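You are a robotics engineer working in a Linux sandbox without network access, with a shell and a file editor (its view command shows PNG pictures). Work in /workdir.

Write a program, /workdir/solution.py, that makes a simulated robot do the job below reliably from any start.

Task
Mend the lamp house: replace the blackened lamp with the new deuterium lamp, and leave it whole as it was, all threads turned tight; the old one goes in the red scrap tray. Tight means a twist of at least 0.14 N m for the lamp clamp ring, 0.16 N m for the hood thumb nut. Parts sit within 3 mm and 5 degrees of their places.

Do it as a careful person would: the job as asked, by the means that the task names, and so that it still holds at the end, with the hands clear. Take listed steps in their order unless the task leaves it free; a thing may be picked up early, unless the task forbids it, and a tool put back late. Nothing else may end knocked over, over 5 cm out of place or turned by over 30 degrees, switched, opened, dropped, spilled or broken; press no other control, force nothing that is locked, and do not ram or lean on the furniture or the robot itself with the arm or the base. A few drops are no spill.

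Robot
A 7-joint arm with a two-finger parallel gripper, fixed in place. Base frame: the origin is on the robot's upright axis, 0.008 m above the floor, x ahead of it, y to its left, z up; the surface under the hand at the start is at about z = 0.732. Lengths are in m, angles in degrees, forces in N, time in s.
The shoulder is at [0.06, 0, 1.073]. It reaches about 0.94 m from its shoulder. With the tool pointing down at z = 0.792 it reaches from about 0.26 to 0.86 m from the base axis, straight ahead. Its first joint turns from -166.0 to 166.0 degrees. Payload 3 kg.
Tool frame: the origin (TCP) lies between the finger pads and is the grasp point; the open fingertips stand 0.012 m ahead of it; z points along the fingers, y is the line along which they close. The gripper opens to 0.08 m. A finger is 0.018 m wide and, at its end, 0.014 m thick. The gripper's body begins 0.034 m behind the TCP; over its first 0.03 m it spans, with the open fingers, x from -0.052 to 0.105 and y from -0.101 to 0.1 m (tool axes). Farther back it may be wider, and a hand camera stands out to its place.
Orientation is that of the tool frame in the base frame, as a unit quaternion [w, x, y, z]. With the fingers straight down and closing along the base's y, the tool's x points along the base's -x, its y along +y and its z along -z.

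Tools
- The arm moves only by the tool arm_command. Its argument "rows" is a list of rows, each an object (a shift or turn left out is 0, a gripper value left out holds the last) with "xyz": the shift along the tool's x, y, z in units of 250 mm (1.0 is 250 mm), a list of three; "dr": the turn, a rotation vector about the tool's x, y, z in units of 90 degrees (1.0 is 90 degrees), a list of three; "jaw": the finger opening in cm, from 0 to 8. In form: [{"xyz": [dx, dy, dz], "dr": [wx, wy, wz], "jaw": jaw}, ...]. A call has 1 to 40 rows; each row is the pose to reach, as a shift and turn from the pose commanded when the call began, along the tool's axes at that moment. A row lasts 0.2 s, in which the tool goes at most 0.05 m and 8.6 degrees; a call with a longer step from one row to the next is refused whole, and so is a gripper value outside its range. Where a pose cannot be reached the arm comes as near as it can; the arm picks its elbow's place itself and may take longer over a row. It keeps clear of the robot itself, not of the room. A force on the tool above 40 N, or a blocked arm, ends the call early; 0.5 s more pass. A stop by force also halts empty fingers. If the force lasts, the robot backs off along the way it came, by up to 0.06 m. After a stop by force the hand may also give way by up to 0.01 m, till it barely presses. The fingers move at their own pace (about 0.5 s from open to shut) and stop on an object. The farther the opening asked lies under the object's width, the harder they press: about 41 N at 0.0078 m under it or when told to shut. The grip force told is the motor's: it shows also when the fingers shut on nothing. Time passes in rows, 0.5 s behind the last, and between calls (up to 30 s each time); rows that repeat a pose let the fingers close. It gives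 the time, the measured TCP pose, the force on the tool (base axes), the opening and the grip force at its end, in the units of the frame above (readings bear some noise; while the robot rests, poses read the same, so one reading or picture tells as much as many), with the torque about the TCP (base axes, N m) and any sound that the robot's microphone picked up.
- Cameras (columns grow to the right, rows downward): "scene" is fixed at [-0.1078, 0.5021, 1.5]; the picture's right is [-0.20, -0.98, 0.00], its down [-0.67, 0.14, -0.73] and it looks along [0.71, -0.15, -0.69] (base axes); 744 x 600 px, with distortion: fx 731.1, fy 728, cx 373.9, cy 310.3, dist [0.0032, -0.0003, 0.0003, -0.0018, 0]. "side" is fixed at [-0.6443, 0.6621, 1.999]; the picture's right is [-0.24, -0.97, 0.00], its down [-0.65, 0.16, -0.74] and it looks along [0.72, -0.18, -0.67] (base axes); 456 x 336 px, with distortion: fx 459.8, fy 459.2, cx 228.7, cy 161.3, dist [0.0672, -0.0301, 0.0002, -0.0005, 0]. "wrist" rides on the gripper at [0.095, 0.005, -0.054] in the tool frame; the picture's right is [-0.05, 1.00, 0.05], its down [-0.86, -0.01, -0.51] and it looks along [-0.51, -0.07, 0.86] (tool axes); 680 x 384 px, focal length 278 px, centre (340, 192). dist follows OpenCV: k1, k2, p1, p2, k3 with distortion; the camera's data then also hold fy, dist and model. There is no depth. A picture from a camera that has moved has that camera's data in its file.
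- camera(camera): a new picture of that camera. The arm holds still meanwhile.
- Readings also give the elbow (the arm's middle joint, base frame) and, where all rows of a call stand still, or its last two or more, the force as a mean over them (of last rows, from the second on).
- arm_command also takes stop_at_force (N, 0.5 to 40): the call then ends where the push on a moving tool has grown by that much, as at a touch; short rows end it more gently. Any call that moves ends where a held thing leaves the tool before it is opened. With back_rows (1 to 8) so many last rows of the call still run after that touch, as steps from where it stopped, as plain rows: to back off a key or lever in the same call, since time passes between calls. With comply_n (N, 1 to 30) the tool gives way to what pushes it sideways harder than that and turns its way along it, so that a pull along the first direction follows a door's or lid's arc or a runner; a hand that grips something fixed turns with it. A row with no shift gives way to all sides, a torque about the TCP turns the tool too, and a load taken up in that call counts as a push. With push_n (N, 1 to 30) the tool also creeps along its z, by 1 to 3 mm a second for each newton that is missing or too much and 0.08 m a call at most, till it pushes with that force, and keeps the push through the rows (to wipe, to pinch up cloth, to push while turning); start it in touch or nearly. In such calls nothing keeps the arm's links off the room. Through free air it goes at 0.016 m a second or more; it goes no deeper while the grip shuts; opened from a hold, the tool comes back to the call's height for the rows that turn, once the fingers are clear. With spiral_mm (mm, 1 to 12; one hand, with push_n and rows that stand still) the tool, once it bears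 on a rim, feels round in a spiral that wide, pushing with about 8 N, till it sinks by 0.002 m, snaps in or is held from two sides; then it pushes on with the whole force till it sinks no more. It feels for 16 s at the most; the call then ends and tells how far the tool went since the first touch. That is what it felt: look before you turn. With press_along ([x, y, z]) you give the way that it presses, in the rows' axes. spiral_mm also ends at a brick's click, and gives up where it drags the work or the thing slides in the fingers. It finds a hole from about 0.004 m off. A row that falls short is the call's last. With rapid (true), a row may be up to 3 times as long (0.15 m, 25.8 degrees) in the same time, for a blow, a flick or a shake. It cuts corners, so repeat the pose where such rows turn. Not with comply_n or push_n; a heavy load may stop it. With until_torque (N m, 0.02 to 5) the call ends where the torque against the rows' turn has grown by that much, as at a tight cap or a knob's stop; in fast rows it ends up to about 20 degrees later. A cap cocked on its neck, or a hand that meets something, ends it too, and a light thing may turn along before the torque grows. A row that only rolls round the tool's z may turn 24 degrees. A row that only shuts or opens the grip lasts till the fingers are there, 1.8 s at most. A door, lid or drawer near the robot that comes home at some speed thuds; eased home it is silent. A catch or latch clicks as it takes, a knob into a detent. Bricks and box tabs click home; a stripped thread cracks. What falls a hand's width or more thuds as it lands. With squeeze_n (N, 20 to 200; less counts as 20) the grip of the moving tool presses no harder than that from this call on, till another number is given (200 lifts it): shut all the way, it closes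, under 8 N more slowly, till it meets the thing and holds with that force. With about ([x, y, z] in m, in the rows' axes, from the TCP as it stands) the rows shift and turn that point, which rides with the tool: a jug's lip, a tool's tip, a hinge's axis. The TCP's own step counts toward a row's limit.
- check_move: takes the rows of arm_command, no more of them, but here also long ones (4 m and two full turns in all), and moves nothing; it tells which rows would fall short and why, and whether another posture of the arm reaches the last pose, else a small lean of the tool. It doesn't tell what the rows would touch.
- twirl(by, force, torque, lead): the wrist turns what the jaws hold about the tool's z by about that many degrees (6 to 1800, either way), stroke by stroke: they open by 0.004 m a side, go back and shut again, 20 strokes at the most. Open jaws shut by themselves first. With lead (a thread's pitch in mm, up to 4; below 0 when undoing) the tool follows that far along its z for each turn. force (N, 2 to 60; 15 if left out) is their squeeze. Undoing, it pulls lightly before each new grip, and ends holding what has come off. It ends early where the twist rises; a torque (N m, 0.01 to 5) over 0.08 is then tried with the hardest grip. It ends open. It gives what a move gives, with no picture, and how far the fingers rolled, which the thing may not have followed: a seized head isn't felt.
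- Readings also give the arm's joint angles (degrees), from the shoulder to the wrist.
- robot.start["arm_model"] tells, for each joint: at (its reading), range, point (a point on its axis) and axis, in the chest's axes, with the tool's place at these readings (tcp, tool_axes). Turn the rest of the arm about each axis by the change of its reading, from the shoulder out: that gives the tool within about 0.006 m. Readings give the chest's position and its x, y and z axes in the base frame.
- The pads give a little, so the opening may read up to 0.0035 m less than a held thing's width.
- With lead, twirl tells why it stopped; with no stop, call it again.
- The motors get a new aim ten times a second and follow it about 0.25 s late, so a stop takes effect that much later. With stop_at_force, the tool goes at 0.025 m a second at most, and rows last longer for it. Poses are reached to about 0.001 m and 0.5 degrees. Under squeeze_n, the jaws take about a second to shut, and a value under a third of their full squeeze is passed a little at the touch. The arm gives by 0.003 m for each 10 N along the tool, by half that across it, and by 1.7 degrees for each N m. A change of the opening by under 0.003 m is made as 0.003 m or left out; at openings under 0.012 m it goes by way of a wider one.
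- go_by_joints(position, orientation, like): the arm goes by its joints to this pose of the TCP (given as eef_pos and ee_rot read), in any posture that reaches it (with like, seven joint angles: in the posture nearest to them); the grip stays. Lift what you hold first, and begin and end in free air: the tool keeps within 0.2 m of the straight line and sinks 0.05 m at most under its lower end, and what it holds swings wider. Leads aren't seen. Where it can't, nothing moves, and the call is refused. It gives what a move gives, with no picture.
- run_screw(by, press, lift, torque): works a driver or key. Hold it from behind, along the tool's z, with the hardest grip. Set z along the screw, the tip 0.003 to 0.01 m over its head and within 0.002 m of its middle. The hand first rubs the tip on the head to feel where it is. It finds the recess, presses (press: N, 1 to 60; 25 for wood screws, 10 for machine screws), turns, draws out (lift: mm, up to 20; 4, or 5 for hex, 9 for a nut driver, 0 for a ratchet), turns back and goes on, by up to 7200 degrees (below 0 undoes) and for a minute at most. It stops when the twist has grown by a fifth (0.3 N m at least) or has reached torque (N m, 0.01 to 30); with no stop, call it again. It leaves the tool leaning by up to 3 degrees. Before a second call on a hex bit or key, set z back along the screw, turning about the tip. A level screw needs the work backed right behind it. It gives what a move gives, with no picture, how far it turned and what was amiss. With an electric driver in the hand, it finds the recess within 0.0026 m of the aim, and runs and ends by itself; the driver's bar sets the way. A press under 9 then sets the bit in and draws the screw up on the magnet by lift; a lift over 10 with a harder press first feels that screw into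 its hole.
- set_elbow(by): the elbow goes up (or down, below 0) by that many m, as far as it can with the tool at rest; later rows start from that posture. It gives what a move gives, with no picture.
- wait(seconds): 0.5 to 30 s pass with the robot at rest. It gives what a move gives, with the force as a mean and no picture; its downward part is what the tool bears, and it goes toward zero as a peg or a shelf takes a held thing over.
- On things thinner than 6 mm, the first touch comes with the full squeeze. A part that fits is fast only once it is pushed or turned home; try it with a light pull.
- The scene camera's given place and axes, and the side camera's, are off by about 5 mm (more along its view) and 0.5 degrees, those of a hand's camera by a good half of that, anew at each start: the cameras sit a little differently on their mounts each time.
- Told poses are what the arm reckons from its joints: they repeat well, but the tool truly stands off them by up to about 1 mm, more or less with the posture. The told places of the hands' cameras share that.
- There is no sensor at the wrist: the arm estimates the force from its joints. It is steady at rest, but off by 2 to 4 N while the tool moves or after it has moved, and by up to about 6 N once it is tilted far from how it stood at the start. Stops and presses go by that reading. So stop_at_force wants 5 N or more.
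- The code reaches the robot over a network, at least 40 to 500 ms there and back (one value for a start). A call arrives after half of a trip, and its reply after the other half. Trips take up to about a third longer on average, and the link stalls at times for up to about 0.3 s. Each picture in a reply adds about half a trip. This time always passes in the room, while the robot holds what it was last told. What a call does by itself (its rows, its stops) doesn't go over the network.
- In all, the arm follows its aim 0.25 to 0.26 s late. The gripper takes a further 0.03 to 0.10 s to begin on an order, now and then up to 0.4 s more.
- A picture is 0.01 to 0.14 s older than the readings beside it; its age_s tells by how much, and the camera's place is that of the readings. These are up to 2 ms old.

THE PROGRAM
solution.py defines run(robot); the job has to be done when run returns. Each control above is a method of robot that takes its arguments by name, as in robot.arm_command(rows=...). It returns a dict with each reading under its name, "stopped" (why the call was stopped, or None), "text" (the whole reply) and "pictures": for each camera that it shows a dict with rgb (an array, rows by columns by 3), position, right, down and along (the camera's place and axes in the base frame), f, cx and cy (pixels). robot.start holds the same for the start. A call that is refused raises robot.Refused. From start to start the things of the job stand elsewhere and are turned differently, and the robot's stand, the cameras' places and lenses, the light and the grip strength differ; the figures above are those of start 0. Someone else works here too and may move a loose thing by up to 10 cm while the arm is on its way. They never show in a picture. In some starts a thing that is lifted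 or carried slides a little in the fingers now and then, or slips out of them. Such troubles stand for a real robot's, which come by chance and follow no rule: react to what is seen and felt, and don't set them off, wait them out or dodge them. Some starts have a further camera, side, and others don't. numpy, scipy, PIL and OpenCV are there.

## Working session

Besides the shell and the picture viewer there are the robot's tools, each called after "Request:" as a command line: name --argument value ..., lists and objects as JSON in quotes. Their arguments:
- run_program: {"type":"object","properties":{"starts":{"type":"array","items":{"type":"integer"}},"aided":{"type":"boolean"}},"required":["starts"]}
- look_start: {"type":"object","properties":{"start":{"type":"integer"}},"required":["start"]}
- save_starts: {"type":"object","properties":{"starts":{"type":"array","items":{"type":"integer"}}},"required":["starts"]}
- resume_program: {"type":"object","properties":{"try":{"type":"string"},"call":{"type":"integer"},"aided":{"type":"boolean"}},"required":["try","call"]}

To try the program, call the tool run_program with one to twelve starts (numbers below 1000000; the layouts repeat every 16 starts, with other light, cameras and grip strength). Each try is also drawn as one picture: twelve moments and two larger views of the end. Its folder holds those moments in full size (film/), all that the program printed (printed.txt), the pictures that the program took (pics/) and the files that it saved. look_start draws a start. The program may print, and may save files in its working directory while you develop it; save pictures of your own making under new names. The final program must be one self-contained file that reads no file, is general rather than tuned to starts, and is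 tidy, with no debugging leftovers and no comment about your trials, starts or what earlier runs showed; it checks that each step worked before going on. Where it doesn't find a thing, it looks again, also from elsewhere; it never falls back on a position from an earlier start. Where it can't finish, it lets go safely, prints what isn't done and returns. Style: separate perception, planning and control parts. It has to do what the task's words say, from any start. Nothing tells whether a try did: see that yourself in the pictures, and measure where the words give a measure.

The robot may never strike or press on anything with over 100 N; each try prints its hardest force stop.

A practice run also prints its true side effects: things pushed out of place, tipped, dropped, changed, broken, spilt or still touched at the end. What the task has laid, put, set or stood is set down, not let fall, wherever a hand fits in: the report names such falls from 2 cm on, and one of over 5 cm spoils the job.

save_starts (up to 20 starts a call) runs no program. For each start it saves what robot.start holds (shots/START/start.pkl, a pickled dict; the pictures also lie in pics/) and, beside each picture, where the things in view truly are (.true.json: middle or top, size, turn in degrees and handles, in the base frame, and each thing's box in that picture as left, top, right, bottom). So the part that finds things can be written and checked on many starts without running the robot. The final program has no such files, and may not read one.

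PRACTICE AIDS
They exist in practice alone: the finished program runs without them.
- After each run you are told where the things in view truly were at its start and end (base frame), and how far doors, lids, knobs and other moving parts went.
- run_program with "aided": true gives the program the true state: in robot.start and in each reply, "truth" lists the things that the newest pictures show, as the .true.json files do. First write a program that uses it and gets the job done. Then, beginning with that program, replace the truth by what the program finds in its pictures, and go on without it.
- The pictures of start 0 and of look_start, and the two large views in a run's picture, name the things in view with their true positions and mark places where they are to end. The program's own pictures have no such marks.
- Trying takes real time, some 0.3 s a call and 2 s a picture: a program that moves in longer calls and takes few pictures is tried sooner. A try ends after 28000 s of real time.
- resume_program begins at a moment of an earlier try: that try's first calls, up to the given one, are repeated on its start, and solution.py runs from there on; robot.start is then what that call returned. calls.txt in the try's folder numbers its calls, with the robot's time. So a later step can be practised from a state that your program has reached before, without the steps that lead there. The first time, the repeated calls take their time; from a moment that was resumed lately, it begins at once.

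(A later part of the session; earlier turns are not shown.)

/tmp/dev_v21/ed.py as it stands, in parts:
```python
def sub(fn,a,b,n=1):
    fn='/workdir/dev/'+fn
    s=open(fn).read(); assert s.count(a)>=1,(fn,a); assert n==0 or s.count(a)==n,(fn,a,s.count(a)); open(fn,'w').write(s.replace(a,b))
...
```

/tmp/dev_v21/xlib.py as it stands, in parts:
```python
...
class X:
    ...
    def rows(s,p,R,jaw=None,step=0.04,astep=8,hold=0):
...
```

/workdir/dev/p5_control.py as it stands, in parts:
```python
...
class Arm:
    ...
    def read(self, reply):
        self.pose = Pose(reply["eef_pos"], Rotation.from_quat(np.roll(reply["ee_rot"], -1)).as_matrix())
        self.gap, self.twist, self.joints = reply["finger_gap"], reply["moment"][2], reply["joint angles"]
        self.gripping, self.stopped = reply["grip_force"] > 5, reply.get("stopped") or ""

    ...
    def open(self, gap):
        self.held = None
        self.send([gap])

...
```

```bash
cd /workdir && cat dev/p5_control.py
```

```text
# =============================================================================
# Control
# =============================================================================

RESOLUTION, CREEP = 0.0001, 0.001
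TOUCH, PULL = 6, 14
SNUG = 0.3


def between(start, goal, step, angle=8.0):
    """Poses on the straight way to the goal, no farther apart than the step and the angle."""
    n = int(max(length(goal.p - start.p) / step, turn_between(start, goal) / angle)) + 1
    return [part_way(start, goal, i / n) for i in range(1, n + 1)]


class Arm:
    """The arm and its gripper: `pose` as measured, `aim` as commanded, and the part `held`, in the tool frame."""

    def __init__(self, robot):
        self.robot = robot
        self.held = None
        self.read(robot.start)
        self.aim = self.pose

    def read(self, reply):
        self.pose = Pose(reply["eef_pos"], Rotation.from_quat(np.roll(reply["ee_rot"], -1)).as_matrix())
        self.gap, self.twist, self.joints = reply["finger_gap"], reply["moment"][2], reply["joint angles"]
        self.gripping, self.stopped = reply["grip_force"] > 5, reply.get("stopped") or ""

    @property
    def load(self):
        return self.held.at(self.pose @ self.held.pose)

    @property
    def spin(self):
        """The spin of the aim, counted the way in which the last joint is wound."""
        return wrap(spin_of(self.aim) + self.joints[6]) - self.joints[6]

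    @property
    def spin_range(self):
        """The spins that the last joint allows in this posture."""
        low, high = self.robot.start["arm_model"]["range"][6]
        return self.spin + self.joints[6] - np.array([high - 5, low + 5])

    def send(self, steps, **options):
        """Go through these tool poses; a number among them is an opening for the fingers."""
        rows, goal, spin, gap = [], self.aim, np.zeros(3), self.gap
        for step in steps:
            if isinstance(step, Pose):
                goal = Pose(self.aim.p + np.round((step.p - self.aim.p) / RESOLUTION) * RESOLUTION, step.R)
                short = to_rotvec(self.aim.R.T @ step.R)
                spin = min(short, short * (1 - 360 / max(length(short), 1e-6)), key=lambda way: length(way - spin))
            rows.append({"xyz": list(self.aim.local(goal.p) / 0.25), "dr": list(spin / 90)})
            if not isinstance(step, Pose):
                rows[-1]["jaw"] = 100 * step
        self.read(self.robot.arm_command(rows=rows, **options))
        arrived = not self.stopped and is_near(self.pose, goal, 0.007, 3)
        self.aim = goal if arrived else self.aim_at_stop(goal, spin) if "row's line" in self.stopped else self.pose
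        if self.held and (self.gap < gap - 0.005 or "held thing left" in self.stopped):
            part, self.held = self.load, None
            raise Slip(part)
        if not (arrived or "asked" in self.stopped or "stop_at_force" in options and "force" in self.stopped):
            raise Mishap("the arm was stopped" if self.stopped else "the arm fell short of its pose")

    def aim_at_stop(self, goal, spin):
        """The pose on the way to the goal that is as far along as the tool got."""
        shift, axis = goal.p - self.aim.p, spin / (length(spin) + 1e-6)
        return Pose(self.aim.p + shift * (shift @ (self.pose.p - self.aim.p)) / (shift @ shift + 1e-12),
                    self.aim.R @ from_rotvec(axis * (axis @ to_rotvec(self.aim.R.T @ self.pose.R))))

    def raise_elbow(self):
        """Bring the elbow back up where it has swung aside."""
        if abs(self.joints[2]) > 25:
            self.read(self.robot.set_elbow(by=0.3))

    def follow(self, path):
        """Travel through free air."""
        step, angle = (0.03, 8) if self.held else (0.045, 18)
        fine = [pose for a, b in zip([self.aim, *path], path) for pose in between(a, b, step / 4, angle / 4)]
        poses = [self.aim]
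        for pose, following in zip(fine, fine[1:]):
            if not is_near(poses[-1], following, step, angle):
                poses.append(pose)
        poses = poses[1:] + [path[-1]] * 2
        for first in range(0, len(poses), 40):
            self.send(poses[first:first + 40], rapid=not self.held)
        self.raise_elbow()
        self.aim = part_way(self.aim, self.pose, 0.15 if length(self.pose.p - self.aim.p) < 0.0015 else 0.7)

    def ease(self, goal, step=3 * CREEP, force=TOUCH, expected=None):
        """Go there gently, and tell whether something is in the way. An unexpected touch is tried twice."""
        for _ in range(8):
            before = self.pose.p
            poses = between(self.aim, goal, step, 2)
            self.send(poses[:40], stop_at_force=force)
            if not self.stopped and len(poses) <= 40:
                return False
            if self.stopped and (length(self.pose.p - before) < 0.001
                                 or expected and length(self.pose.p - expected.p) < 0.002):
                break
        return True

    def land(self, goal, depth=0.012):
        """Lower the tool until it bears on something; how far over the goal that was."""
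        if self.aim.p[2] - goal.p[2] < 0.012 or not self.ease(goal.shifted(0.006 * UP), 2 * CREEP):
            self.ease(goal.shifted(-depth * UP), CREEP, expected=goal)
        return self.pose.p[2] - goal.p[2]

    def move(self, goal):
        self.send([*between(self.aim, goal, 0.01), goal])

    def shift(self, by):
        self.move(self.aim.shifted(by))

    def open(self, gap):
        self.held = None
        self.send([gap])

    def shut(self, squeeze):
        self.send([0.0, self.aim], squeeze_n=squeeze)


class Strokes:
    """Turns the part between the fingers on its upright thread, stroke by stroke, within the hand's leeway."""

    def __init__(self, arm, part, leeway):
        self.arm, self.name, self.thread, self.width = arm, part.name, PARTS[part.name].thread, arm.gap
        self.lowest, self.low, self.high = leeway.height, *np.clip(leeway.spins, *arm.spin_range)
        self.origin, self.foot = arm.aim.p, at_height(arm.aim.p, part.pose.p[2])
        self.grip = PARTS[part.name].grip * part.scale

    def climb(self, degrees):
        return degrees / 360 * self.thread.pitch

    def pose(self, spin, turned=0.0):
        """The tool at this spin, at the height that the thread has when it is turned on by so much."""
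        return tool_pose(at_height(self.foot, max(self.lowest, self.foot[2] + self.climb(turned) + self.grip)), spin)

    def arc(self, end, step, follow=False):
        """Poses from this spin to another. With `follow`, they climb with the thread."""
        start = spin_of(self.arm.aim)
        spins = np.linspace(start, end, int(abs(end - start) / step) + 2)[1:]
        return [self.pose(spin, (spin - start) * follow) for spin in spins]

    def centre(self):
        """Make sure of the grip, and follow the axis to which it draws the hand, without walking the house along."""
        arm, closing = self.arm, self.arm.aim.R[:, 1]
        if abs(arm.gap - self.width) > 0.004:
            raise Mishap(f"the fingers have lost the {self.name} on its thread")
        self.foot += (0.5 * (arm.pose.p - arm.aim.p) - 0.1 * (self.foot - self.origin)) @ closing * closing

    def regrip(self, spin):
        way = self.arc(spin, 23)
        self.arm.send([self.pose(spin_of(self.arm.aim)), self.width + STROKE_PLAY, *way, way[-1], 0.0], rapid=True)
        self.centre()

    def turn_to(self, spin, step, **options):
        """Turn the part; by how much that was."""
        start = spin_of(self.arm.aim)
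        self.arm.send(self.arc(spin, step, follow=True), rapid=step > 8, **options)
        turned = spin_of(self.arm.aim) - start
        self.foot[2] += self.climb(turned)
        if abs(turned) > 20:
            self.centre()
        return abs(turned)

    def comes_off(self):
        """Pull lightly, and tell whether the part came along."""
        before = self.arm.pose.p[2]
        self.arm.move(Pose(at_height(self.arm.aim.p, before + 0.004), self.arm.aim.R))
        return self.arm.pose.p[2] - before > 0.0022

    def undo(self):
        """Turn the part until it comes off; the height of its foot then."""
        for _ in range(int(LONGEST_THREAD / self.climb(self.high - self.low))):
            self.regrip(self.low)
            self.turn_to(self.high, 23)
            below = self.arm.aim.p[2] - self.foot[2]
            if self.comes_off():
                self.centre()
                return self.arm.pose.p[2] - below
        raise Mishap(f"the {self.name} does not come undone")

    def catches(self):
        """Give the part its first turns, pressed lightly on the thread; whether that then holds it."""
        self.grip = self.arm.aim.p[2] - self.foot[2] - 0.0007
        for stroke in range(1 + int(180 / (self.high - self.low))):
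            if stroke:
                self.regrip(self.high)
            self.turn_to(self.low, 12)
            if not self.comes_off():
                return True
        self.arm.send([pose.shifted(0.004 * UP) for pose in self.arc(self.high, 23)], rapid=True)
        return False

    def proves_tight(self):
        """Let go with the arm at rest: the drop in the twist is what the part bore. If too little, hold again."""
        twist = self.arm.twist
        self.arm.send([self.width + STROKE_PLAY])
        if twist - self.arm.twist > self.thread.tight + 0.05:
            return True
        self.arm.send([0.0])
        return False

    def tighten(self):
        """Run the part down, in small steps once it feels snug, until it proves tight; the height of its foot then."""
        top, steps, idle = self.foot[2], 0, []
        while self.foot[2] > top - LONGEST_THREAD:
            spin = spin_of(self.arm.aim)
            if spin < self.low + 3 or not idle:
                self.regrip(self.high)
                idle.append(self.arm.twist)
            elif steps:
                self.turn_to(spin - 3, 4)
                steps -= 1
                if self.arm.twist - np.median(idle) > self.thread.tight + 0.06:
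                    if self.proves_tight():
                        return self.foot[2]
                    steps += 2
            else:
                self.turn_to(self.low, 8, until_torque=SNUG)
                if self.arm.stopped or self.arm.twist - np.median(idle) > SNUG:
                    steps = 7
                else:
                    idle.append(self.arm.twist)
        raise Mishap(f"the {self.name} does not come tight")
```

```bash
cd /workdir && cat dev/p6_job.py
```

```text
# =============================================================================
# The job
# =============================================================================


class Job:
    def __init__(self, robot):
        self.arm = Arm(robot)
        self.sight = Sight(robot, self.arm)
        self.plan = Planner(self.sight, self.arm)
        self.chosen = self.arm.pose

    def steps(self):
        covers = ["left nut", "right nut", "hood", "heat shield", "clamp ring"]
        return [("find the lamp house, the tray and the new lamp", self.survey),
                *[(f"take off the {name}", partial(self.take_off, name)) for name in covers],
                ("put the old lamp in the scrap tray", self.scrap),
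                *[(f"fit the {name}", partial(self.put_on, name)) for name in ["new lamp", *covers[::-1]]],
                ("check the result", self.check)]

    def run(self):
        steps = self.steps()
        while steps and self.attempt(steps[0][1]):
            steps.pop(0)
        self.attempt(self.stand_clear)
        print("Not done: " + "; ".join(text for text, _ in steps) if steps else "The lamp house is mended.")

    def attempt(self, step):
        """Do the step, beginning it anew after each mishap; whether it got done."""
        troubles, trouble = Counter(), Mishap()
        self.plan.failed.clear()
        while troubles[str(trouble)] < trouble.times:
            try:
                self.free_hand()
                if isinstance(trouble, Moved):
                    self.find_house_again()
                step()
                return True
            except Exception as error:
                print(f"Trouble: {error}.")
                trouble = error if isinstance(error, Mishap) else Mishap(type(error).__name__)
                troubles[str(trouble)] += 1
                if isinstance(trouble, Slip):
                    self.sight.lose(trouble.part)
                else:
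                    self.plan.failed.append(self.chosen)
        return False

    # Moving and looking

    def travel(self, goal):
        self.arm.follow(self.plan.route(goal))

    def rise(self):
        """Draw the hand and its load out into free air; whether they got there."""
        arm = self.arm
        goal = self.plan.hover(arm.aim, arm.gap, arm.held, least=0)
        return length(goal.p - arm.aim.p) == 0 or not arm.ease(goal, force=PULL)

    def look_from(self, tool):
        self.travel(tool)
        return self.sight.picture()

    def pictures_round(self, near):
        for tool in self.plan.lookouts(near):
            yield self.look_from(tool)
            yield self.sight.picture("scene")

    def stand_clear(self):
        bearing, out, _, spin, _ = to_polar(self.arm.aim)
        self.travel(from_polar(bearing, min(out, 0.45), self.sight.level + 0.3, np.clip(spin, *SPINS), 0))

    def survey(self):
        sight = self.sight
        sight.things.clear()
        overview = sight.picture("scene")
        if not any(map(sight.find_house, itertools.chain([overview], self.pictures_round(self.arm.pose.p)))):
            raise Mishap("the lamp house is nowhere to be seen")
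        views = [self.look_from(self.plan.viewpoint(sight.things["base"].pose.p, height, spin))
                 for height, spin in ((0.27, 0), (0.19, -85), (0.19, 5), (0.19, 95), (0.19, 185))]
        if not sight.measure_house(views):
            raise Mishap("the lamp house does not look as it should")
        sight.take_stock(overview, views)
        sight.measure_parts(views, *self.feel_heights())
        if lamp := sight.things.get("new lamp"):
            sight.update(lamp, self.inspect(lamp))
        self.find_lost()

    def feel_heights(self):
        """The true heights of the table and of the hood, which is touched on either side of a nut."""
        nut = self.sight.seated("left nut")
        spin = min((spin_for(nut.pose.p, side * nut.pose.R[:, 1]) for side in (-1, 1)),
                   key=lambda spin: abs(spin - np.mean(SPINS)))
        self.arm.open(0.04)
        level = self.feel(self.plan.spots(0.03)[0], spin, 0.022)
        return level, self.feel(nut.pose.p + (level - self.sight.level) * UP, spin, 0.009)

    def feel(self, point, spin, doubt):
        """The height at which the fingertips meet the surface that is seen at this point."""
        arm, tool = self.arm, tool_pose(point + FINGERTIP * UP, spin)
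        self.chosen = tool
        self.travel(tool.shifted(0.045 * UP))
        if arm.ease(tool.shifted(doubt * UP)) or not arm.ease(tool.shifted(-(doubt + 0.003) * UP), CREEP):
            raise Mishap("a surface is not felt where it is seen")
        height = arm.pose.p[2] - FINGERTIP
        arm.shift(0.04 * UP)
        return height

    def find_house_again(self):
        views = self.pictures_round(self.sight.things["base"].pose.p)
        if not any(self.sight.follow_house(view, afar=True) for view in views):
            raise Moved("the lamp house is nowhere to be seen")

    def find_lost(self):
        for thing in list(self.sight.lost.values()):
            self.sight.note(self.look_for(thing).turned_like(thing))

    def look_for(self, thing):
        """Search the table, and then what stands on it, from one place after another."""
        tried = []
        for view in self.pictures_round(thing.middle):
            for guess in self.sight.guesses(view, thing):
                if all(length(guess.middle - place) > 0.01 for place in tried):
                    tried.append(guess.middle)
                    if found := self.inspect(guess):
                        return found
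        raise Mishap(f"the {thing.name} is nowhere to be seen")

    def inspect(self, guess):
        """Look at a place closely from two sides; the thing that is there, or None."""
        spin = np.clip(spin_of(self.arm.aim), *SPINS)
        height = max(guess.top, guess.bottom + guess.height) - self.sight.level + 0.05
        return self.sight.identify([self.look_from(self.plan.viewpoint(guess.middle, height, spin))
                                    for spin in (spin, spin + (100 if spin < 90 else -100))], guess)

    def locate(self, name, viewpoint):
        """The thing as it is seen now, from this pose or, failing that, from elsewhere."""
        view = self.look_from(viewpoint)
        self.sight.refresh(view)
        self.sight.check(view, name)
        self.find_lost()
        return self.sight.things[name]

    def approach(self, name, choose):
        """Hover over a thing until it is seen where it is taken to be; the tool pose chosen for it."""
        sight, arm = self.sight, self.arm
        for _ in range(5):
            self.find_lost()
            if not (tool := choose(sight.things[name])):
                raise Mishap(f"the hand cannot work at the {name}")
            self.chosen = tool
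            view = self.look_from(self.plan.hover(tool, arm.gap if arm.held else 0.08, arm.held, least=0.035))
            if arm.held:
                sight.follow_grip(view)
            sight.check(view, name)
            sight.refresh(view)
            if name in sight.things and (better := choose(sight.things[name])) and is_near(better, tool, 0.004, 6):
                return better
        raise Mishap(f"the {name} is not seen clearly")

    # Taking and putting

    def take_hold(self, name, target):
        """Close the fingers on the part, in a grasp that suits the target if there is one."""
        arm = self.arm
        tool = self.approach(name, lambda thing: self.plan.grasp(thing, target))
        thing, way = self.sight.things[name], way_out(tool)
        arm.move(tool.shifted((arm.aim.p - tool.p) @ way * way))
        arm.open(opening_for(thing, tool))
        if arm.ease(tool) and length(arm.pose.p - tool.p) > 0.002:
            raise Mishap(f"something is in the way of the fingers at the {name}")
        arm.shut(PARTS[name].squeeze)
        if abs(arm.gap - width_of(thing, tool)) > 0.005:
            raise Mishap(f"the fingers have not caught the {name}")
        return thing

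    def pick(self, name, target=None):
        """Take the part, off its thread if it is on one, and lift it clear."""
        sight, arm = self.sight, self.arm
        thing = self.take_hold(name, target)
        if PARTS[name].thread and sight.in_house(thing):
            foot = Strokes(arm, thing, self.plan.leeway(thing)).undo()
            thing = thing.at(Pose(at_height(arm.pose.p, foot), thing.pose.R))
        arm.held = gripped(thing, arm.pose)
        del sight.things[name]
        sight.learn_grip(sight.picture())
        self.lift()
        sight.follow_grip(sight.picture())

    def lift(self):
        """Raise the held part into free air. If it sticks, leave it where it was."""
        start, part = self.arm.aim, self.arm.load
        if not self.rise():
            self.arm.ease(start)
            self.let_go(part)
            raise Mishap(f"the {part.name} is stuck")

    def fetch(self, name, target):
        """Get the part into the hand, in a grasp with which it can be put at the target."""
        for _ in range(7):
            self.find_lost()
            self.pick(name, target())
            if self.plan.placing(self.arm.held, target()):
                return
            self.park()
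            self.plan.failed.append(self.chosen)
        raise Mishap(f"the {name} cannot be turned the right way")

    def carry_to(self, name, target):
        """Bring the held part over the named thing; the tool pose that puts it at the target."""
        return self.approach(name, lambda _: self.plan.placing(self.arm.held, target()))

    def withdraw(self):
        """Loosen the grip, draw the hand out into free air, and open it wide."""
        if self.arm.gripping or self.arm.held:
            self.arm.open(min(0.08, self.arm.gap + 0.013))
        if not self.rise():
            raise Mishap("the hand is caught on its way up")
        self.arm.open(0.08)

    def let_go(self, thing):
        """Leave the held part, which will then stand as given."""
        self.sight.note(thing)
        self.withdraw()

    def park(self):
        """Set the held part down at a free place on the table, or else on whatever is below it."""
        sight, arm, plan = self.sight, self.arm, self.plan
        for _ in range(5):
            if not (tool := plan.parking(arm.held)):
                break
            self.chosen = tool
            view = self.look_from(plan.hover(tool, arm.gap, arm.held))
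            sight.refresh(view)
            if sight.follow_grip(view) or plan.clearance(tool.shifted(0.007 * UP), arm.gap, arm.held) < 0:
                continue
            if arm.land(tool) < 0.01:
                self.let_go(arm.load.settled(sight.level))
                return
            plan.failed.append(tool)
            arm.shift(0.02 * UP)
        arm.land(arm.aim.shifted((sight.level - arm.load.bottom) * UP))
        part = arm.load
        self.let_go(part)
        sight.lose(part)
        raise Mishap(f"there is no place for the {part.name} on the table")

    def free_hand(self):
        """Leave the hand empty and in free air, whatever it was doing."""
        if self.arm.held:
            self.lift()
            self.park()
        elif self.arm.gap < 0.075 or self.plan.clearance(self.arm.aim, 0.08) < FREE / 2:
            self.withdraw()
        self.arm.raise_elbow()

    def entry(self, name):
        """Where the part comes to rest when it is lowered into the house."""
        part, thread = self.sight.seated(name), PARTS[name].thread
        return part.pose.shifted((thread.top - PARTS[name].seat[2]) * part.scale * UP) if thread else part.pose

    def landings(self, name, play):
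        """Lower the held part into the house, at its place and then round it; pause whenever it gets down."""
        arm = self.arm
        tool = self.carry_to("base", partial(self.entry, name))
        rings = [turn("z", yaw)[:, 0] * radius for radius in (0.0015, 0.003) for yaw in range(0, 360, 60)]
        for goal in [tool, *map(tool.shifted, rings)]:
            arm.move(Pose(at_height(goal.p, arm.aim.p[2]), goal.R))
            if abs(arm.land(goal)) < play:
                yield
            arm.shift(0.004 * UP)
        raise Mishap(f"the {name} does not go home")

    def set_in(self, name):
        next(self.landings(name, 0.0022))
        self.let_go(self.sight.seated(name).turned_like(self.arm.load))

    def screw_on(self, name):
        sight, arm = self.sight, self.arm
        for _ in self.landings(name, 0.0035):
            strokes = Strokes(arm, arm.held.at(self.entry(name)), self.plan.leeway(arm.held))
            if strokes.catches():
                break
        arm.held = None
        sight.note(sight.seated(name))
        foot = strokes.tighten()
        self.withdraw()
        if foot > sight.things[name].pose.p[2] + 0.003:
            raise Mishap(f"the {name} is tight before it is home")

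    # The steps

    def take_off(self, name):
        self.find_lost()
        if not self.sight.is_aside(self.sight.things[name]):
            self.pick(name)
            self.park()

    def tray_floor(self):
        return self.sight.things["tray"].pose.shifted(TRAY_FLOOR * UP)

    def scrap(self):
        sight, arm = self.sight, self.arm
        self.find_lost()
        if sight.in_tray(sight.things["old lamp"]) and not self.plan.grasp(sight.things["old lamp"]):
            return
        self.fetch("old lamp", self.tray_floor)
        if abs(arm.land(self.carry_to("tray", self.tray_floor))) > 0.008:
            raise Mishap("the old lamp does not come to rest in the tray")
        self.let_go(arm.load)
        if not sight.in_tray(self.locate("old lamp", self.plan.hover(arm.aim, 0.08, least=0.01))):
            raise Mishap("the old lamp is not seen in the tray")

    def put_on(self, name):
        for _ in range(2):
            self.fetch(name, partial(self.entry, name))
            if PARTS[name].thread:
                self.screw_on(name)
            else:
                self.set_in(name)
            part = self.locate(name, self.plan.hover(self.arm.aim, 0.08, least=0.01))
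            if not self.sight.in_house(part):
                raise Mishap(f"the {name} is not seen in its seat")
            if self.sight.is_square(part):
                return
        print(f"The {name} is in its seat, but looks turned about its axis.")

    def check(self):
        sight = self.sight
        self.find_lost()
        if not sight.in_tray(self.locate("old lamp", self.plan.viewpoint(sight.things["tray"].pose.p, 0.15, 0))):
            self.scrap()
        for name in ("left nut", "right nut"):
            if not sight.in_house(self.locate(name, self.plan.viewpoint(sight.things["base"].pose.p, 0.19, 0))):
                self.put_on(name)


def run(robot):
    Job(robot).run()
```

```bash
cd /workdir && grep -n "gripping" dev/p[0-9]_*.py; cat dev/ed.py; cat dev/build.py; cat dev/scan.py; ls -d /workdir/* | head -30
```

```text
dev/p5_control.py:28:        self.gripping, self.stopped = reply["grip_force"] > 5, reply.get("stopped") or ""
dev/p6_job.py:215:        if self.arm.gripping or self.arm.held:
def sub(fn,a,b,n=1):
    fn='/workdir/dev/'+fn
    s=open(fn).read(); assert s.count(a)>=1,(fn,a); assert n==0 or s.count(a)==n,(fn,a,s.count(a)); open(fn,'w').write(s.replace(a,b))
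def method(fn,name,new,indent='    '):
    """replace a whole def (with decorators not included)"""
    import re
    fn='/workdir/dev/'+fn; s=open(fn).read()
    m=list(re.finditer(r'^'+indent+r'def '+name+r'\(.*?\n(?=\n*(?:'+(indent+r'\S|' if indent else '')+r'\S|\Z))',s,re.S|re.M)); assert len(m)==1,(name,len(m))
    m=m[0]; open(fn,'w').write(s[:m.start()]+(new.strip('\n')+'\n' if new.strip() else '')+(s[m.end():] if new.strip() else s[m.end():].lstrip('\n')))
# build.py final | build.py dev [last=N] [state=runs/X/stateN.pkl] [hook=file]
import sys,glob,base64,pickle
o=dict(a.split('=') for a in sys.argv[2:])
s=''.join(open(f).read() for f in sorted(glob.glob('/workdir/dev/p[0-9]_*.py')))
if sys.argv[1]=='dev':
    st=open(o['state'],'rb').read() if 'state' in o else None
    if st: print('resume at call',pickle.loads(st)['n'])
    s+=open('/workdir/dev/debug.py').read()+f"LAST = {o.get('last')}\nSTATE = {st and base64.b64encode(st)!r}\n"
    if 'hook' in o: s+=open(o['hook']).read()
open('/workdir/solution.py','w').write(s); compile(s,'solution.py','exec'); print(s.count('\n'),'lines')
# oddities in logs
import sys,re,glob,numpy as np
for d in sorted(glob.glob(f'/workdir/runs/{sys.argv[1]}_*')):
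    o=[];st=0;lands=[];lo={}
    for l in open(d+'/log.txt'):
        n=l[1:].split()[0] if l[0]=='[' else ''
        if ' STEP ' in l:
            if len(lands)>1: o.append(f's{st} lands {lands}')
            st=l.split()[3]; lands=[]
        m=re.search(r'fit (\w+) (\S+) (.*?) d=\[(.*?)\]',l)
        if m:
            dd=np.linalg.norm([float(x) for x in m[4].split()])
            if m[1] in('track','follow_house','on_seat','learn_grip','measure_house','find_house','align_scene','find_leaflet'):
                if float(m[2])<(.6 if m[1]=='learn_grip' else .68): o.append(f'{n}:{m[1]} {m[3]} {m[2]}')
            if m[1]=='track' and dd>6 or m[1]=='follow_house' and dd>2.5: o.append(f'{n}:{m[1]} {m[3]} d{dd:.0f}')
        m=re.search(r' land .*-> (\S+)',l)
        if m:
            lands.append(round(float(m[1])*1e3,1))
            if abs(lands[-1])>2 and len(lands)==1: o.append(f'{n}:s{st} land {lands[-1]}')
        if re.search(r' (lose|follow_grip) ',l): o.append(f'{n}:s{st} '+' '.join(l.split()[2:5]).split('@')[0].replace(' -> True','').replace(' ->',''))
        if 'MISHAP' in l and (not o or l.split('MISHAP')[1].strip() not in o[-1]): o.append(f'{n}:'+l.split('MISHAP')[1].strip())
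    print(d.split('_start')[1],'|',' | '.join(o))
/workdir/dev
/workdir/pics
/workdir/runs
/workdir/shots
/workdir/solution.py
/workdir/start0
```

```bash
cd /workdir && python3 - <<'E'
exec(open('/workdir/dev/ed.py').read())
sub('p5_control.py','''        self.held = None
        self.read(robot.start)''','''        self.held, self.gripping = None, False
        self.read(robot.start)''')
sub('p5_control.py','''        self.gripping, self.stopped = reply["grip_force"] > 5, reply.get("stopped") or ""
''','''        self.stopped = reply.get("stopped") or ""
''')
sub('p5_control.py','''                rows[-1]["jaw"] = 100 * step
''','''                rows[-1]["jaw"], self.gripping = 100 * step, step == 0
''')
sub('p6_job.py','''        if self.arm.gripping or self.arm.held:''','''        if self.arm.gripping:''')
E
awk 'length>120' dev/p[0-9]_*.py; python3 -m pyflakes --version 2>/dev/null; python3 dev/build.py dev last=1; cat dev/debug.py | head -80; grep -n "ring\|Slip\|left the\|caught" runs/023_start130/log.txt | grep -i "MISHAP\|caught" | head
```

```text
2114 lines


# ---------------------------------------------------------------- development only
import pickle, time, base64, traceback
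def _f(v, n=1): return '[' + ' '.join(f'{a:.{n}f}' for a in v) + ']'
_L = {'n': 0, 'clock': 0, 'job': None}
_logf = open('log.txt', 'w')
def _log(*a): print(f"[{_L['n']} t={_L['clock']:.0f}]", *a, file=_logf, flush=True)
def _d(t):
    if isinstance(t, Thing): return f"{t.name}@{_f(t.pose.p * 1e3)} yaw={t.pose.yaw:.1f} tilt={t.pose.tilt:.1f}"
    if isinstance(t, Pose): return f"{_f(t.p * 1e3)} spin={spin_of(t):.0f} tilt={tilt_of(t):.0f}"
    if isinstance(t, (list, tuple)): return '(' + ', '.join(_d(x) for x in t[:4]) + ')'
    if isinstance(t, float): return f"{t:.4f}"
    return '' if isinstance(t, View) or callable(t) else str(t)
def _trace(cls, *names):
    for n in names:
        def w(self, *a, _o=getattr(cls, n), _n=n, **k):
            t = time.process_time()
            try: r = _o(self, *a, **k)
            except Mishap as m:
                _log(' ', _n, *map(_d, a), 'MISHAP', m); raise
            _log(' ', _n, *map(_d, a), '->', _d(r), f'cpu={time.process_time() - t:.1f}') if not (_n == 'follow_grip' and not r or _n == 'follow_house' and r) else 0; return r
        setattr(cls, n, w)
_read = Arm.read
def _read2(self, r):
    _read(self, r); _L['clock'] = r['clock']; _L['reply'] = r; _L['n'] += 1
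Arm.read = _read2
_send = Arm.send
def _send2(self, steps, **o):
    a0 = self.aim
    try: _send(self, steps, **o)
    except Mishap as m:
        if not isinstance(m, Slip): _log('   TEXT', _L['reply']['text'].replace('\n', ' | '), 'FROM', _d(a0), 'STEPS', *map(_d, steps))
        raise
    finally:
        r = _L['reply']
        _log('    .', len(steps), {k: v for k, v in o.items() if k != 'rapid'} or '', _d(self.pose), 'e=' + _f((self.pose.p - self.aim.p) * 1e3), 'F=' + _f(r['wrist_force']), f"Mz={self.twist} gap={self.gap * 1e3:.1f} g={r['grip_force']}", (self.stopped or '')[:70], _f(r['joint angles'], 0) if abs(tilt_of(self.pose)) > 5 else '')
Arm.send = _send2
_re = Arm.raise_elbow
def _re2(self):
    n, j = _L['n'], self.joints; _re(self)
    if n != _L['n']: _log('    ELBOW', _f(j, 0), '->', _f(self.joints, 0), 'e=' + _f((self.pose.p - self.aim.p) * 1e3))
Arm.raise_elbow = _re2
_pic = Sight.picture
def _pic2(self, camera='wrist'):
    rb = self.robot
    class _R:
        def camera(_, **k):
            _L['cam'] = rb.camera(**k); return _L['cam']
    self.robot = _R()
    try: v = _pic(self, camera)
    finally: self.robot = rb
    _L['n'] += 1; T = _L['cam'].get('truth') or []
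    if isinstance(T, dict): T = T.get('things') or [t for x in T.values() if isinstance(x, (list, dict)) for t in (x['things'] if isinstance(x, dict) else x)]
    _CTX.append(dict(n=_L['n'], camera=camera, pose=(self.arm.pose.p, self.arm.pose.R), hand=(v.hand.pose.p, v.hand.pose.R), gap=self.arm.gap, held=self.arm.held and _pack(self.arm.held), things=[_pack(t) for t in self.things.values()], lost=[_pack(t) for t in self.lost.values()], mounts={k: m.copy() for k, m in self.mounts.items()}, level=self.level, truth=T, table=self.table if len(_CTX) % 10 == 9 else None))
    pickle.dump(_CTX, open('ctx.pkl', 'wb'))
    mine = [*self.things.values(), *([self.arm.load] if self.arm.held else [])]; out = []
    for t in T:
        key = _NAMES.get(t.get('name')); c = [m for m in mine if key and m.name.endswith(key)]
        if c and 'centre' in t and key != 'hood':
            m = min(c, key=lambda m: length(m.middle - t['centre'])); e = (np.array(t['centre']) - m.middle) * 1e3
            if length(e) > 2.5 or abs(t.get('tilt', 0) - m.pose.tilt) > 2.5 or (self.arm.held and m.name == self.arm.held.name): out.append(f"{m.name}:true-est={_f(e, 0)} tilt {t.get('tilt')}/{m.pose.tilt:.0f}" + (f" dyaw {wrap(t.get('yaw', 0) - m.pose.yaw, MARKS[m.shape].period):.0f}" if m.shape in MARKS else ''))
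    _log('    PIC', len(_CTX) - 1, camera, *out); return v
_CTX = []
_NAMES = {'hood thumb nut': 'nut', 'lamp hood': 'hood', 'new deuterium lamp': 'new lamp', 'blackened lamp': 'old lamp', 'lamp clamp ring': 'ring', 'heat shield': 'shield', 'lamp heat shield': 'shield'}
Sight.picture = _pic2
_bf = best_fit
def best_fit(views, guesses, freedom, others, **o):
    guesses = list(guesses); r = _bf(views, guesses, freedom, others, **o); who = traceback.extract_stack(limit=2)[0].name
    if r[1] is not None and who != 'finds' and r[1].shape not in MARKS.values(): _log('     fit', who, f'{r[0]:.2f}', r[1].name, 'd=' + _f((r[1].pose.p - guesses[0].pose.p) * 1e3), _f(to_rotvec(r[1].pose.R @ guesses[0].pose.R.T)))
    return r
_trace(Job, 'take_hold', 'park', 'set_in', 'feel', 'look_for', 'inspect', 'approach', 'pick')
_trace(Arm, 'land'); _trace(Strokes, 'undo', 'tighten', 'catches', 'proves_tight'); _trace(Planner, 'grasp', 'parking', 'leeway')
_trace(Sight, 'finds', 'follow_grip', 'follow_house', 'measure_house', 'measure_parts', 'lose', 'find_house', 'is_square')
SHAPES = {k: v for k, v in list(globals().items()) if isinstance(v, Shape)}
def _pack(t): return (t.name, [k for k, v in SHAPES.items() if v is t.shape][0], t.pose.p.tolist(), t.pose.R.tolist(), float(t.scale))
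def _unpack(t): return Thing(t[0], SHAPES[t[1]], Pose(t[2], t[3]), t[4])
_steps = Job.steps
def _steps2(self):
    S = self.sight; first = 0
508:[336 t=748]   catches MISHAP the clamp ring slipped out of the fingers
```

Request:
run_program --starts '[131,137,143,200,201,202,203,204,205,206,207,208]' --aided true

```text
start 131: the program ran to its end; ended at 37 s after 15 calls; force stops 0; side effects: none; picture: runs/024_start131/film.png
truly, at the start (base frame, m): new deuterium lamp middle [0.072, 0.542, 0.761], turned 99.0 degrees; lamp hood middle [0.102, 0.62, 0.806], turned -7.0 degrees; hood thumb nut middle [0.051, 0.626, 0.844], turned -7.0 degrees; hood thumb nut middle [0.152, 0.613, 0.846], turned -83.0 degrees; red scrap tray top [0.401, 0.652, 0.735], turned 14.0 degrees; lamp holder middle [-0.145, 0.662, 0.742], turned 36.0 degrees
truly, at the end (base frame, m): new deuterium lamp middle [0.072, 0.542, 0.761], turned 99.0 degrees; lamp hood middle [0.102, 0.62, 0.806], turned -7.0 degrees; hood thumb nut middle [0.051, 0.626, 0.844], turned -7.0 degrees; hood thumb nut middle [0.152, 0.613, 0.846], turned -83.0 degrees; red scrap tray top [0.401, 0.652, 0.735], turned 14.0 degrees; lamp house base middle [0.105, 0.619, 0.787], turned -7.0 degrees; lamp holder middle [-0.145, 0.662, 0.742], turned 36.0 degrees
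0@1/1s Trouble: the arm fell short of its pose.
Trouble: the arm fell short of its pose.
Trouble: the arm fell short of its pose.
Trouble: the arm fell short of its pose.
Not done: find the lamp house, the tray and the new lamp

start 137: the program ran to its end; ended at 64 s after 30 calls; force stops 0; side effects: none; picture: runs/024_start137/film.png
truly, at the start (base frame, m): new deuterium lamp middle [0.223, 0.829, 0.782], turned 177.0 degrees; lamp hood middle [0.385, 0.557, 0.829], turned -13.0 degrees; hood thumb nut middle [0.333, 0.569, 0.87], turned 114.0 degrees; hood thumb nut middle [0.438, 0.544, 0.871], turned 148.0 degrees; red scrap tray top [0.67, 0.466, 0.753], turned -18.0 degrees
truly, at the end (base frame, m): new deuterium lamp middle [0.223, 0.829, 0.782], turned 177.0 degrees; lamp hood middle [0.385, 0.557, 0.829], turned -13.0 degrees; hood thumb nut middle [0.333, 0.569, 0.87], turned 114.0 degrees; hood thumb nut middle [0.438, 0.544, 0.871], turned 148.0 degrees; red scrap tray top [0.67, 0.466, 0.753], turned -18.0 degrees; lamp house base middle [0.389, 0.556, 0.808], turned -13.0 degrees; lamp holder middle [0.225, 0.746, 0.761], turned -2.0 degrees
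0@0/0s The lamp house is mended.

start 143: the program ran to its end; ended at 65 s after 31 calls; force stops 0; side effects: none; picture: runs/024_start143/film.png
truly, at the start (base frame, m): new deuterium lamp middle [0.261, 0.775, 0.769], turned -75.0 degrees; lamp hood middle [0.408, 0.655, 0.814], turned -37.0 degrees; hood thumb nut middle [0.368, 0.685, 0.853], turned 78.0 degrees; hood thumb nut middle [0.448, 0.625, 0.852], turned 66.0 degrees; red scrap tray top [0.672, 0.567, 0.743], turned -50.0 degrees
truly, at the end (base frame, m): new deuterium lamp middle [0.261, 0.775, 0.769], turned -75.0 degrees; lamp hood middle [0.408, 0.655, 0.814], turned -37.0 degrees; hood thumb nut middle [0.368, 0.685, 0.853], turned 78.0 degrees; hood thumb nut middle [0.448, 0.625, 0.852], turned 66.0 degrees; red scrap tray top [0.672, 0.567, 0.743], turned -50.0 degrees; lamp house base middle [0.411, 0.653, 0.794], turned -37.0 degrees
0@0/0s The lamp house is mended.

start 200: the program ran to its end; ended at 68 s after 30 calls; force stops 0; side effects: none; picture: runs/024_start200/film.png
truly, at the start (base frame, m): new deuterium lamp middle [0.254, 0.662, 0.775], turned -86.0 degrees; lamp hood middle [0.429, 0.582, 0.822], turned -53.0 degrees; hood thumb nut middle [0.396, 0.625, 0.863], turned 136.0 degrees; hood thumb nut middle [0.461, 0.539, 0.864], turned 104.0 degrees; red scrap tray top [0.69, 0.466, 0.746], turned -27.0 degrees; lamp house base middle [0.431, 0.579, 0.801], turned -53.0 degrees
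truly, at the end (base frame, m): new deuterium lamp middle [0.254, 0.662, 0.775], turned -86.0 degrees; lamp hood middle [0.429, 0.582, 0.822], turned -53.0 degrees; hood thumb nut middle [0.396, 0.625, 0.863], turned 136.0 degrees; hood thumb nut middle [0.461, 0.539, 0.864], turned 104.0 degrees; red scrap tray top [0.69, 0.466, 0.746], turned -27.0 degrees; lamp house base middle [0.431, 0.579, 0.801], turned -53.0 degrees; lamp holder middle [0.203, 0.752, 0.754], turned -22.0 degrees
0@0/0s The lamp house is mended.

start 201: the program ran to its end; ended at 72 s after 33 calls; force stops 0; side effects: none; picture: runs/024_start201/film.png
truly, at the start (base frame, m): new deuterium lamp middle [0.224, 0.829, 0.782], turned 177.0 degrees; lamp hood middle [0.385, 0.557, 0.829], turned -13.0 degrees; hood thumb nut middle [0.333, 0.569, 0.87], turned 114.0 degrees; hood thumb nut middle [0.438, 0.544, 0.871], turned 148.0 degrees; red scrap tray top [0.67, 0.466, 0.753], turned -18.0 degrees
truly, at the end (base frame, m): new deuterium lamp middle [0.224, 0.829, 0.782], turned 177.0 degrees; lamp hood middle [0.385, 0.557, 0.829], turned -13.0 degrees; hood thumb nut middle [0.333, 0.569, 0.87], turned 114.0 degrees; hood thumb nut middle [0.438, 0.544, 0.871], turned 148.0 degrees; red scrap tray top [0.67, 0.466, 0.753], turned -18.0 degrees; lamp house base middle [0.389, 0.556, 0.808], turned -13.0 degrees; lamp holder middle [0.225, 0.746, 0.761], turned -2.0 degrees
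0@1/1s The lamp house is mended.

start 202: the program ran to its end; ended at 63 s after 31 calls; force stops 0; side effects: none; picture: runs/024_start202/film.png
truly, at the start (base frame, m): new deuterium lamp middle [0.306, 0.635, 0.766], turned 18.0 degrees; lamp hood middle [0.523, 0.504, 0.811], turned -65.0 degrees; hood thumb nut middle [0.502, 0.551, 0.85], turned -65.0 degrees; hood thumb nut middle [0.545, 0.457, 0.85], turned -65.0 degrees; red scrap tray top [0.749, 0.276, 0.739], turned -43.0 degrees
truly, at the end (base frame, m): new deuterium lamp middle [0.306, 0.635, 0.766], turned 18.0 degrees; lamp hood middle [0.523, 0.504, 0.811], turned -65.0 degrees; hood thumb nut middle [0.502, 0.551, 0.85], turned -65.0 degrees; hood thumb nut middle [0.545, 0.457, 0.85], turned -65.0 degrees; red scrap tray top [0.749, 0.276, 0.739], turned -43.0 degrees; lamp holder middle [0.384, 0.655, 0.746], turned -52.0 degrees; lamp house base middle [0.525, 0.501, 0.792], turned -65.0 degrees
0@0/0s The lamp house is mended.

start 203: the program ran to its end; ended at 72 s after 31 calls; force stops 0; side effects: none; picture: runs/024_start203/film.png
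truly, at the start (base frame, m): new deuterium lamp middle [0.167, 0.722, 0.767], turned 177.0 degrees; lamp hood middle [0.354, 0.66, 0.813], turned -52.0 degrees; hood thumb nut middle [0.322, 0.701, 0.854], turned -81.0 degrees; hood thumb nut middle [0.386, 0.619, 0.852], turned -52.0 degrees; red scrap tray top [0.622, 0.57, 0.739], turned -36.0 degrees
truly, at the end (base frame, m): new deuterium lamp middle [0.167, 0.722, 0.767], turned 177.0 degrees; lamp hood middle [0.354, 0.66, 0.813], turned -52.0 degrees; hood thumb nut middle [0.322, 0.701, 0.854], turned -81.0 degrees; hood thumb nut middle [0.386, 0.619, 0.852], turned -52.0 degrees; red scrap tray top [0.622, 0.57, 0.739], turned -36.0 degrees; lamp house base middle [0.356, 0.657, 0.792], turned -52.0 degrees; lamp holder middle [0.242, 0.767, 0.747], turned -66.0 degrees
0@0/0s The lamp house is mended.

start 204: the program ran to its end; ended at 68 s after 30 calls; force stops 0; side effects: none; picture: runs/024_start204/film.png
truly, at the start (base frame, m): new deuterium lamp middle [0.181, 0.715, 0.775], turned -85.0 degrees; lamp hood middle [0.421, 0.588, 0.822], turned -38.0 degrees; hood thumb nut middle [0.38, 0.62, 0.861], turned -38.0 degrees; hood thumb nut middle [0.463, 0.556, 0.863], turned -127.0 degrees; red scrap tray top [0.646, 0.421, 0.747], turned -53.0 degrees
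truly, at the end (base frame, m): new deuterium lamp middle [0.181, 0.715, 0.775], turned -85.0 degrees; lamp hood middle [0.421, 0.588, 0.822], turned -38.0 degrees; hood thumb nut middle [0.38, 0.62, 0.861], turned -38.0 degrees; hood thumb nut middle [0.463, 0.556, 0.863], turned -127.0 degrees; red scrap tray top [0.646, 0.421, 0.747], turned -53.0 degrees; lamp house base middle [0.424, 0.586, 0.801], turned -38.0 degrees
0@0/0s The lamp house is mended.

start 205: the program ran to its end; ended at 79 s after 37 calls; force stops 0; side effects: none; picture: runs/024_start205/film.png
truly, at the start (base frame, m): new deuterium lamp middle [0.449, 0.613, 0.762], turned -117.0 degrees; lamp hood middle [0.556, 0.482, 0.808], turned -33.0 degrees; hood thumb nut middle [0.512, 0.511, 0.85], turned -3.0 degrees; hood thumb nut middle [0.6, 0.453, 0.849], turned 65.0 degrees; red scrap tray top [0.789, 0.284, 0.734], turned -51.0 degrees; lamp house base middle [0.559, 0.48, 0.788], turned -33.0 degrees
truly, at the end (base frame, m): new deuterium lamp middle [0.358, 0.607, 0.745], turned -84.0 degrees; lamp hood middle [0.556, 0.482, 0.808], turned -33.0 degrees; hood thumb nut middle [0.512, 0.511, 0.85], turned -3.0 degrees; hood thumb nut middle [0.6, 0.453, 0.849], turned 65.0 degrees; red scrap tray top [0.789, 0.284, 0.734], turned -51.0 degrees; lamp house base middle [0.559, 0.48, 0.788], turned -33.0 degrees; lamp holder middle [0.404, 0.694, 0.742], turned -36.0 degrees
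0@0/0s The lamp house is mended.

start 206: the program ran to its end; ended at 61 s after 29 calls; force stops 0; side effects: none; picture: runs/024_start206/film.png
truly, at the start (base frame, m): new deuterium lamp middle [0.498, 0.585, 0.761], turned -76.0 degrees; lamp hood middle [0.571, 0.355, 0.806], turned -40.0 degrees; hood thumb nut middle [0.532, 0.388, 0.845], turned -32.0 degrees; hood thumb nut middle [0.61, 0.322, 0.845], turned -87.0 degrees; red scrap tray top [0.741, 0.187, 0.735], turned -41.0 degrees; lamp house base middle [0.574, 0.353, 0.787], turned -40.0 degrees
truly, at the end (base frame, m): new deuterium lamp middle [0.498, 0.585, 0.761], turned -76.0 degrees; lamp hood middle [0.571, 0.355, 0.806], turned -40.0 degrees; hood thumb nut middle [0.532, 0.388, 0.845], turned -32.0 degrees; hood thumb nut middle [0.61, 0.322, 0.845], turned -87.0 degrees; red scrap tray top [0.741, 0.187, 0.735], turned -41.0 degrees; lamp house base middle [0.574, 0.353, 0.787], turned -40.0 degrees; lamp holder middle [0.378, 0.645, 0.742], turned -88.0 degrees
0@0/0s The lamp house is mended.

start 207: the program ran to its end; ended at 68 s after 31 calls; force stops 0; side effects: none; picture: runs/024_start207/film.png
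truly, at the start (base frame, m): new deuterium lamp middle [0.262, 0.775, 0.769], turned -75.0 degrees; lamp hood middle [0.408, 0.655, 0.814], turned -37.0 degrees; hood thumb nut middle [0.368, 0.685, 0.853], turned 78.0 degrees; hood thumb nut middle [0.449, 0.624, 0.852], turned 66.0 degrees; red scrap tray top [0.672, 0.567, 0.743], turned -50.0 degrees
truly, at the end (base frame, m): new deuterium lamp middle [0.262, 0.775, 0.769], turned -75.0 degrees; lamp hood middle [0.408, 0.655, 0.814], turned -37.0 degrees; hood thumb nut middle [0.368, 0.685, 0.853], turned 78.0 degrees; hood thumb nut middle [0.449, 0.624, 0.852], turned 66.0 degrees; red scrap tray top [0.672, 0.567, 0.743], turned -50.0 degrees; lamp house base middle [0.411, 0.653, 0.794], turned -37.0 degrees
0@0/0s The lamp house is mended.

start 208: the program ran to its end; ended at 74 s after 30 calls; force stops 0; side effects: none; picture: runs/024_start208/film.png
truly, at the start (base frame, m): new deuterium lamp middle [0.363, 0.523, 0.763], turned -155.0 degrees; lamp hood middle [0.561, 0.398, 0.81], turned -44.0 degrees; hood thumb nut middle [0.523, 0.434, 0.851], turned 19.0 degrees; hood thumb nut middle [0.599, 0.362, 0.85], turned 131.0 degrees; red scrap tray top [0.753, 0.228, 0.736], turned -58.0 degrees
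truly, at the end (base frame, m): new deuterium lamp middle [0.363, 0.523, 0.763], turned -155.0 degrees; lamp hood middle [0.561, 0.398, 0.81], turned -44.0 degrees; hood thumb nut middle [0.523, 0.434, 0.851], turned 19.0 degrees; hood thumb nut middle [0.599, 0.362, 0.85], turned 131.0 degrees; red scrap tray top [0.753, 0.228, 0.736], turned -58.0 degrees; lamp house base middle [0.564, 0.396, 0.789], turned -44.0 degrees; lamp holder middle [0.387, 0.668, 0.743], turned -20.0 degrees
0@0/0s The lamp house is mended.
```

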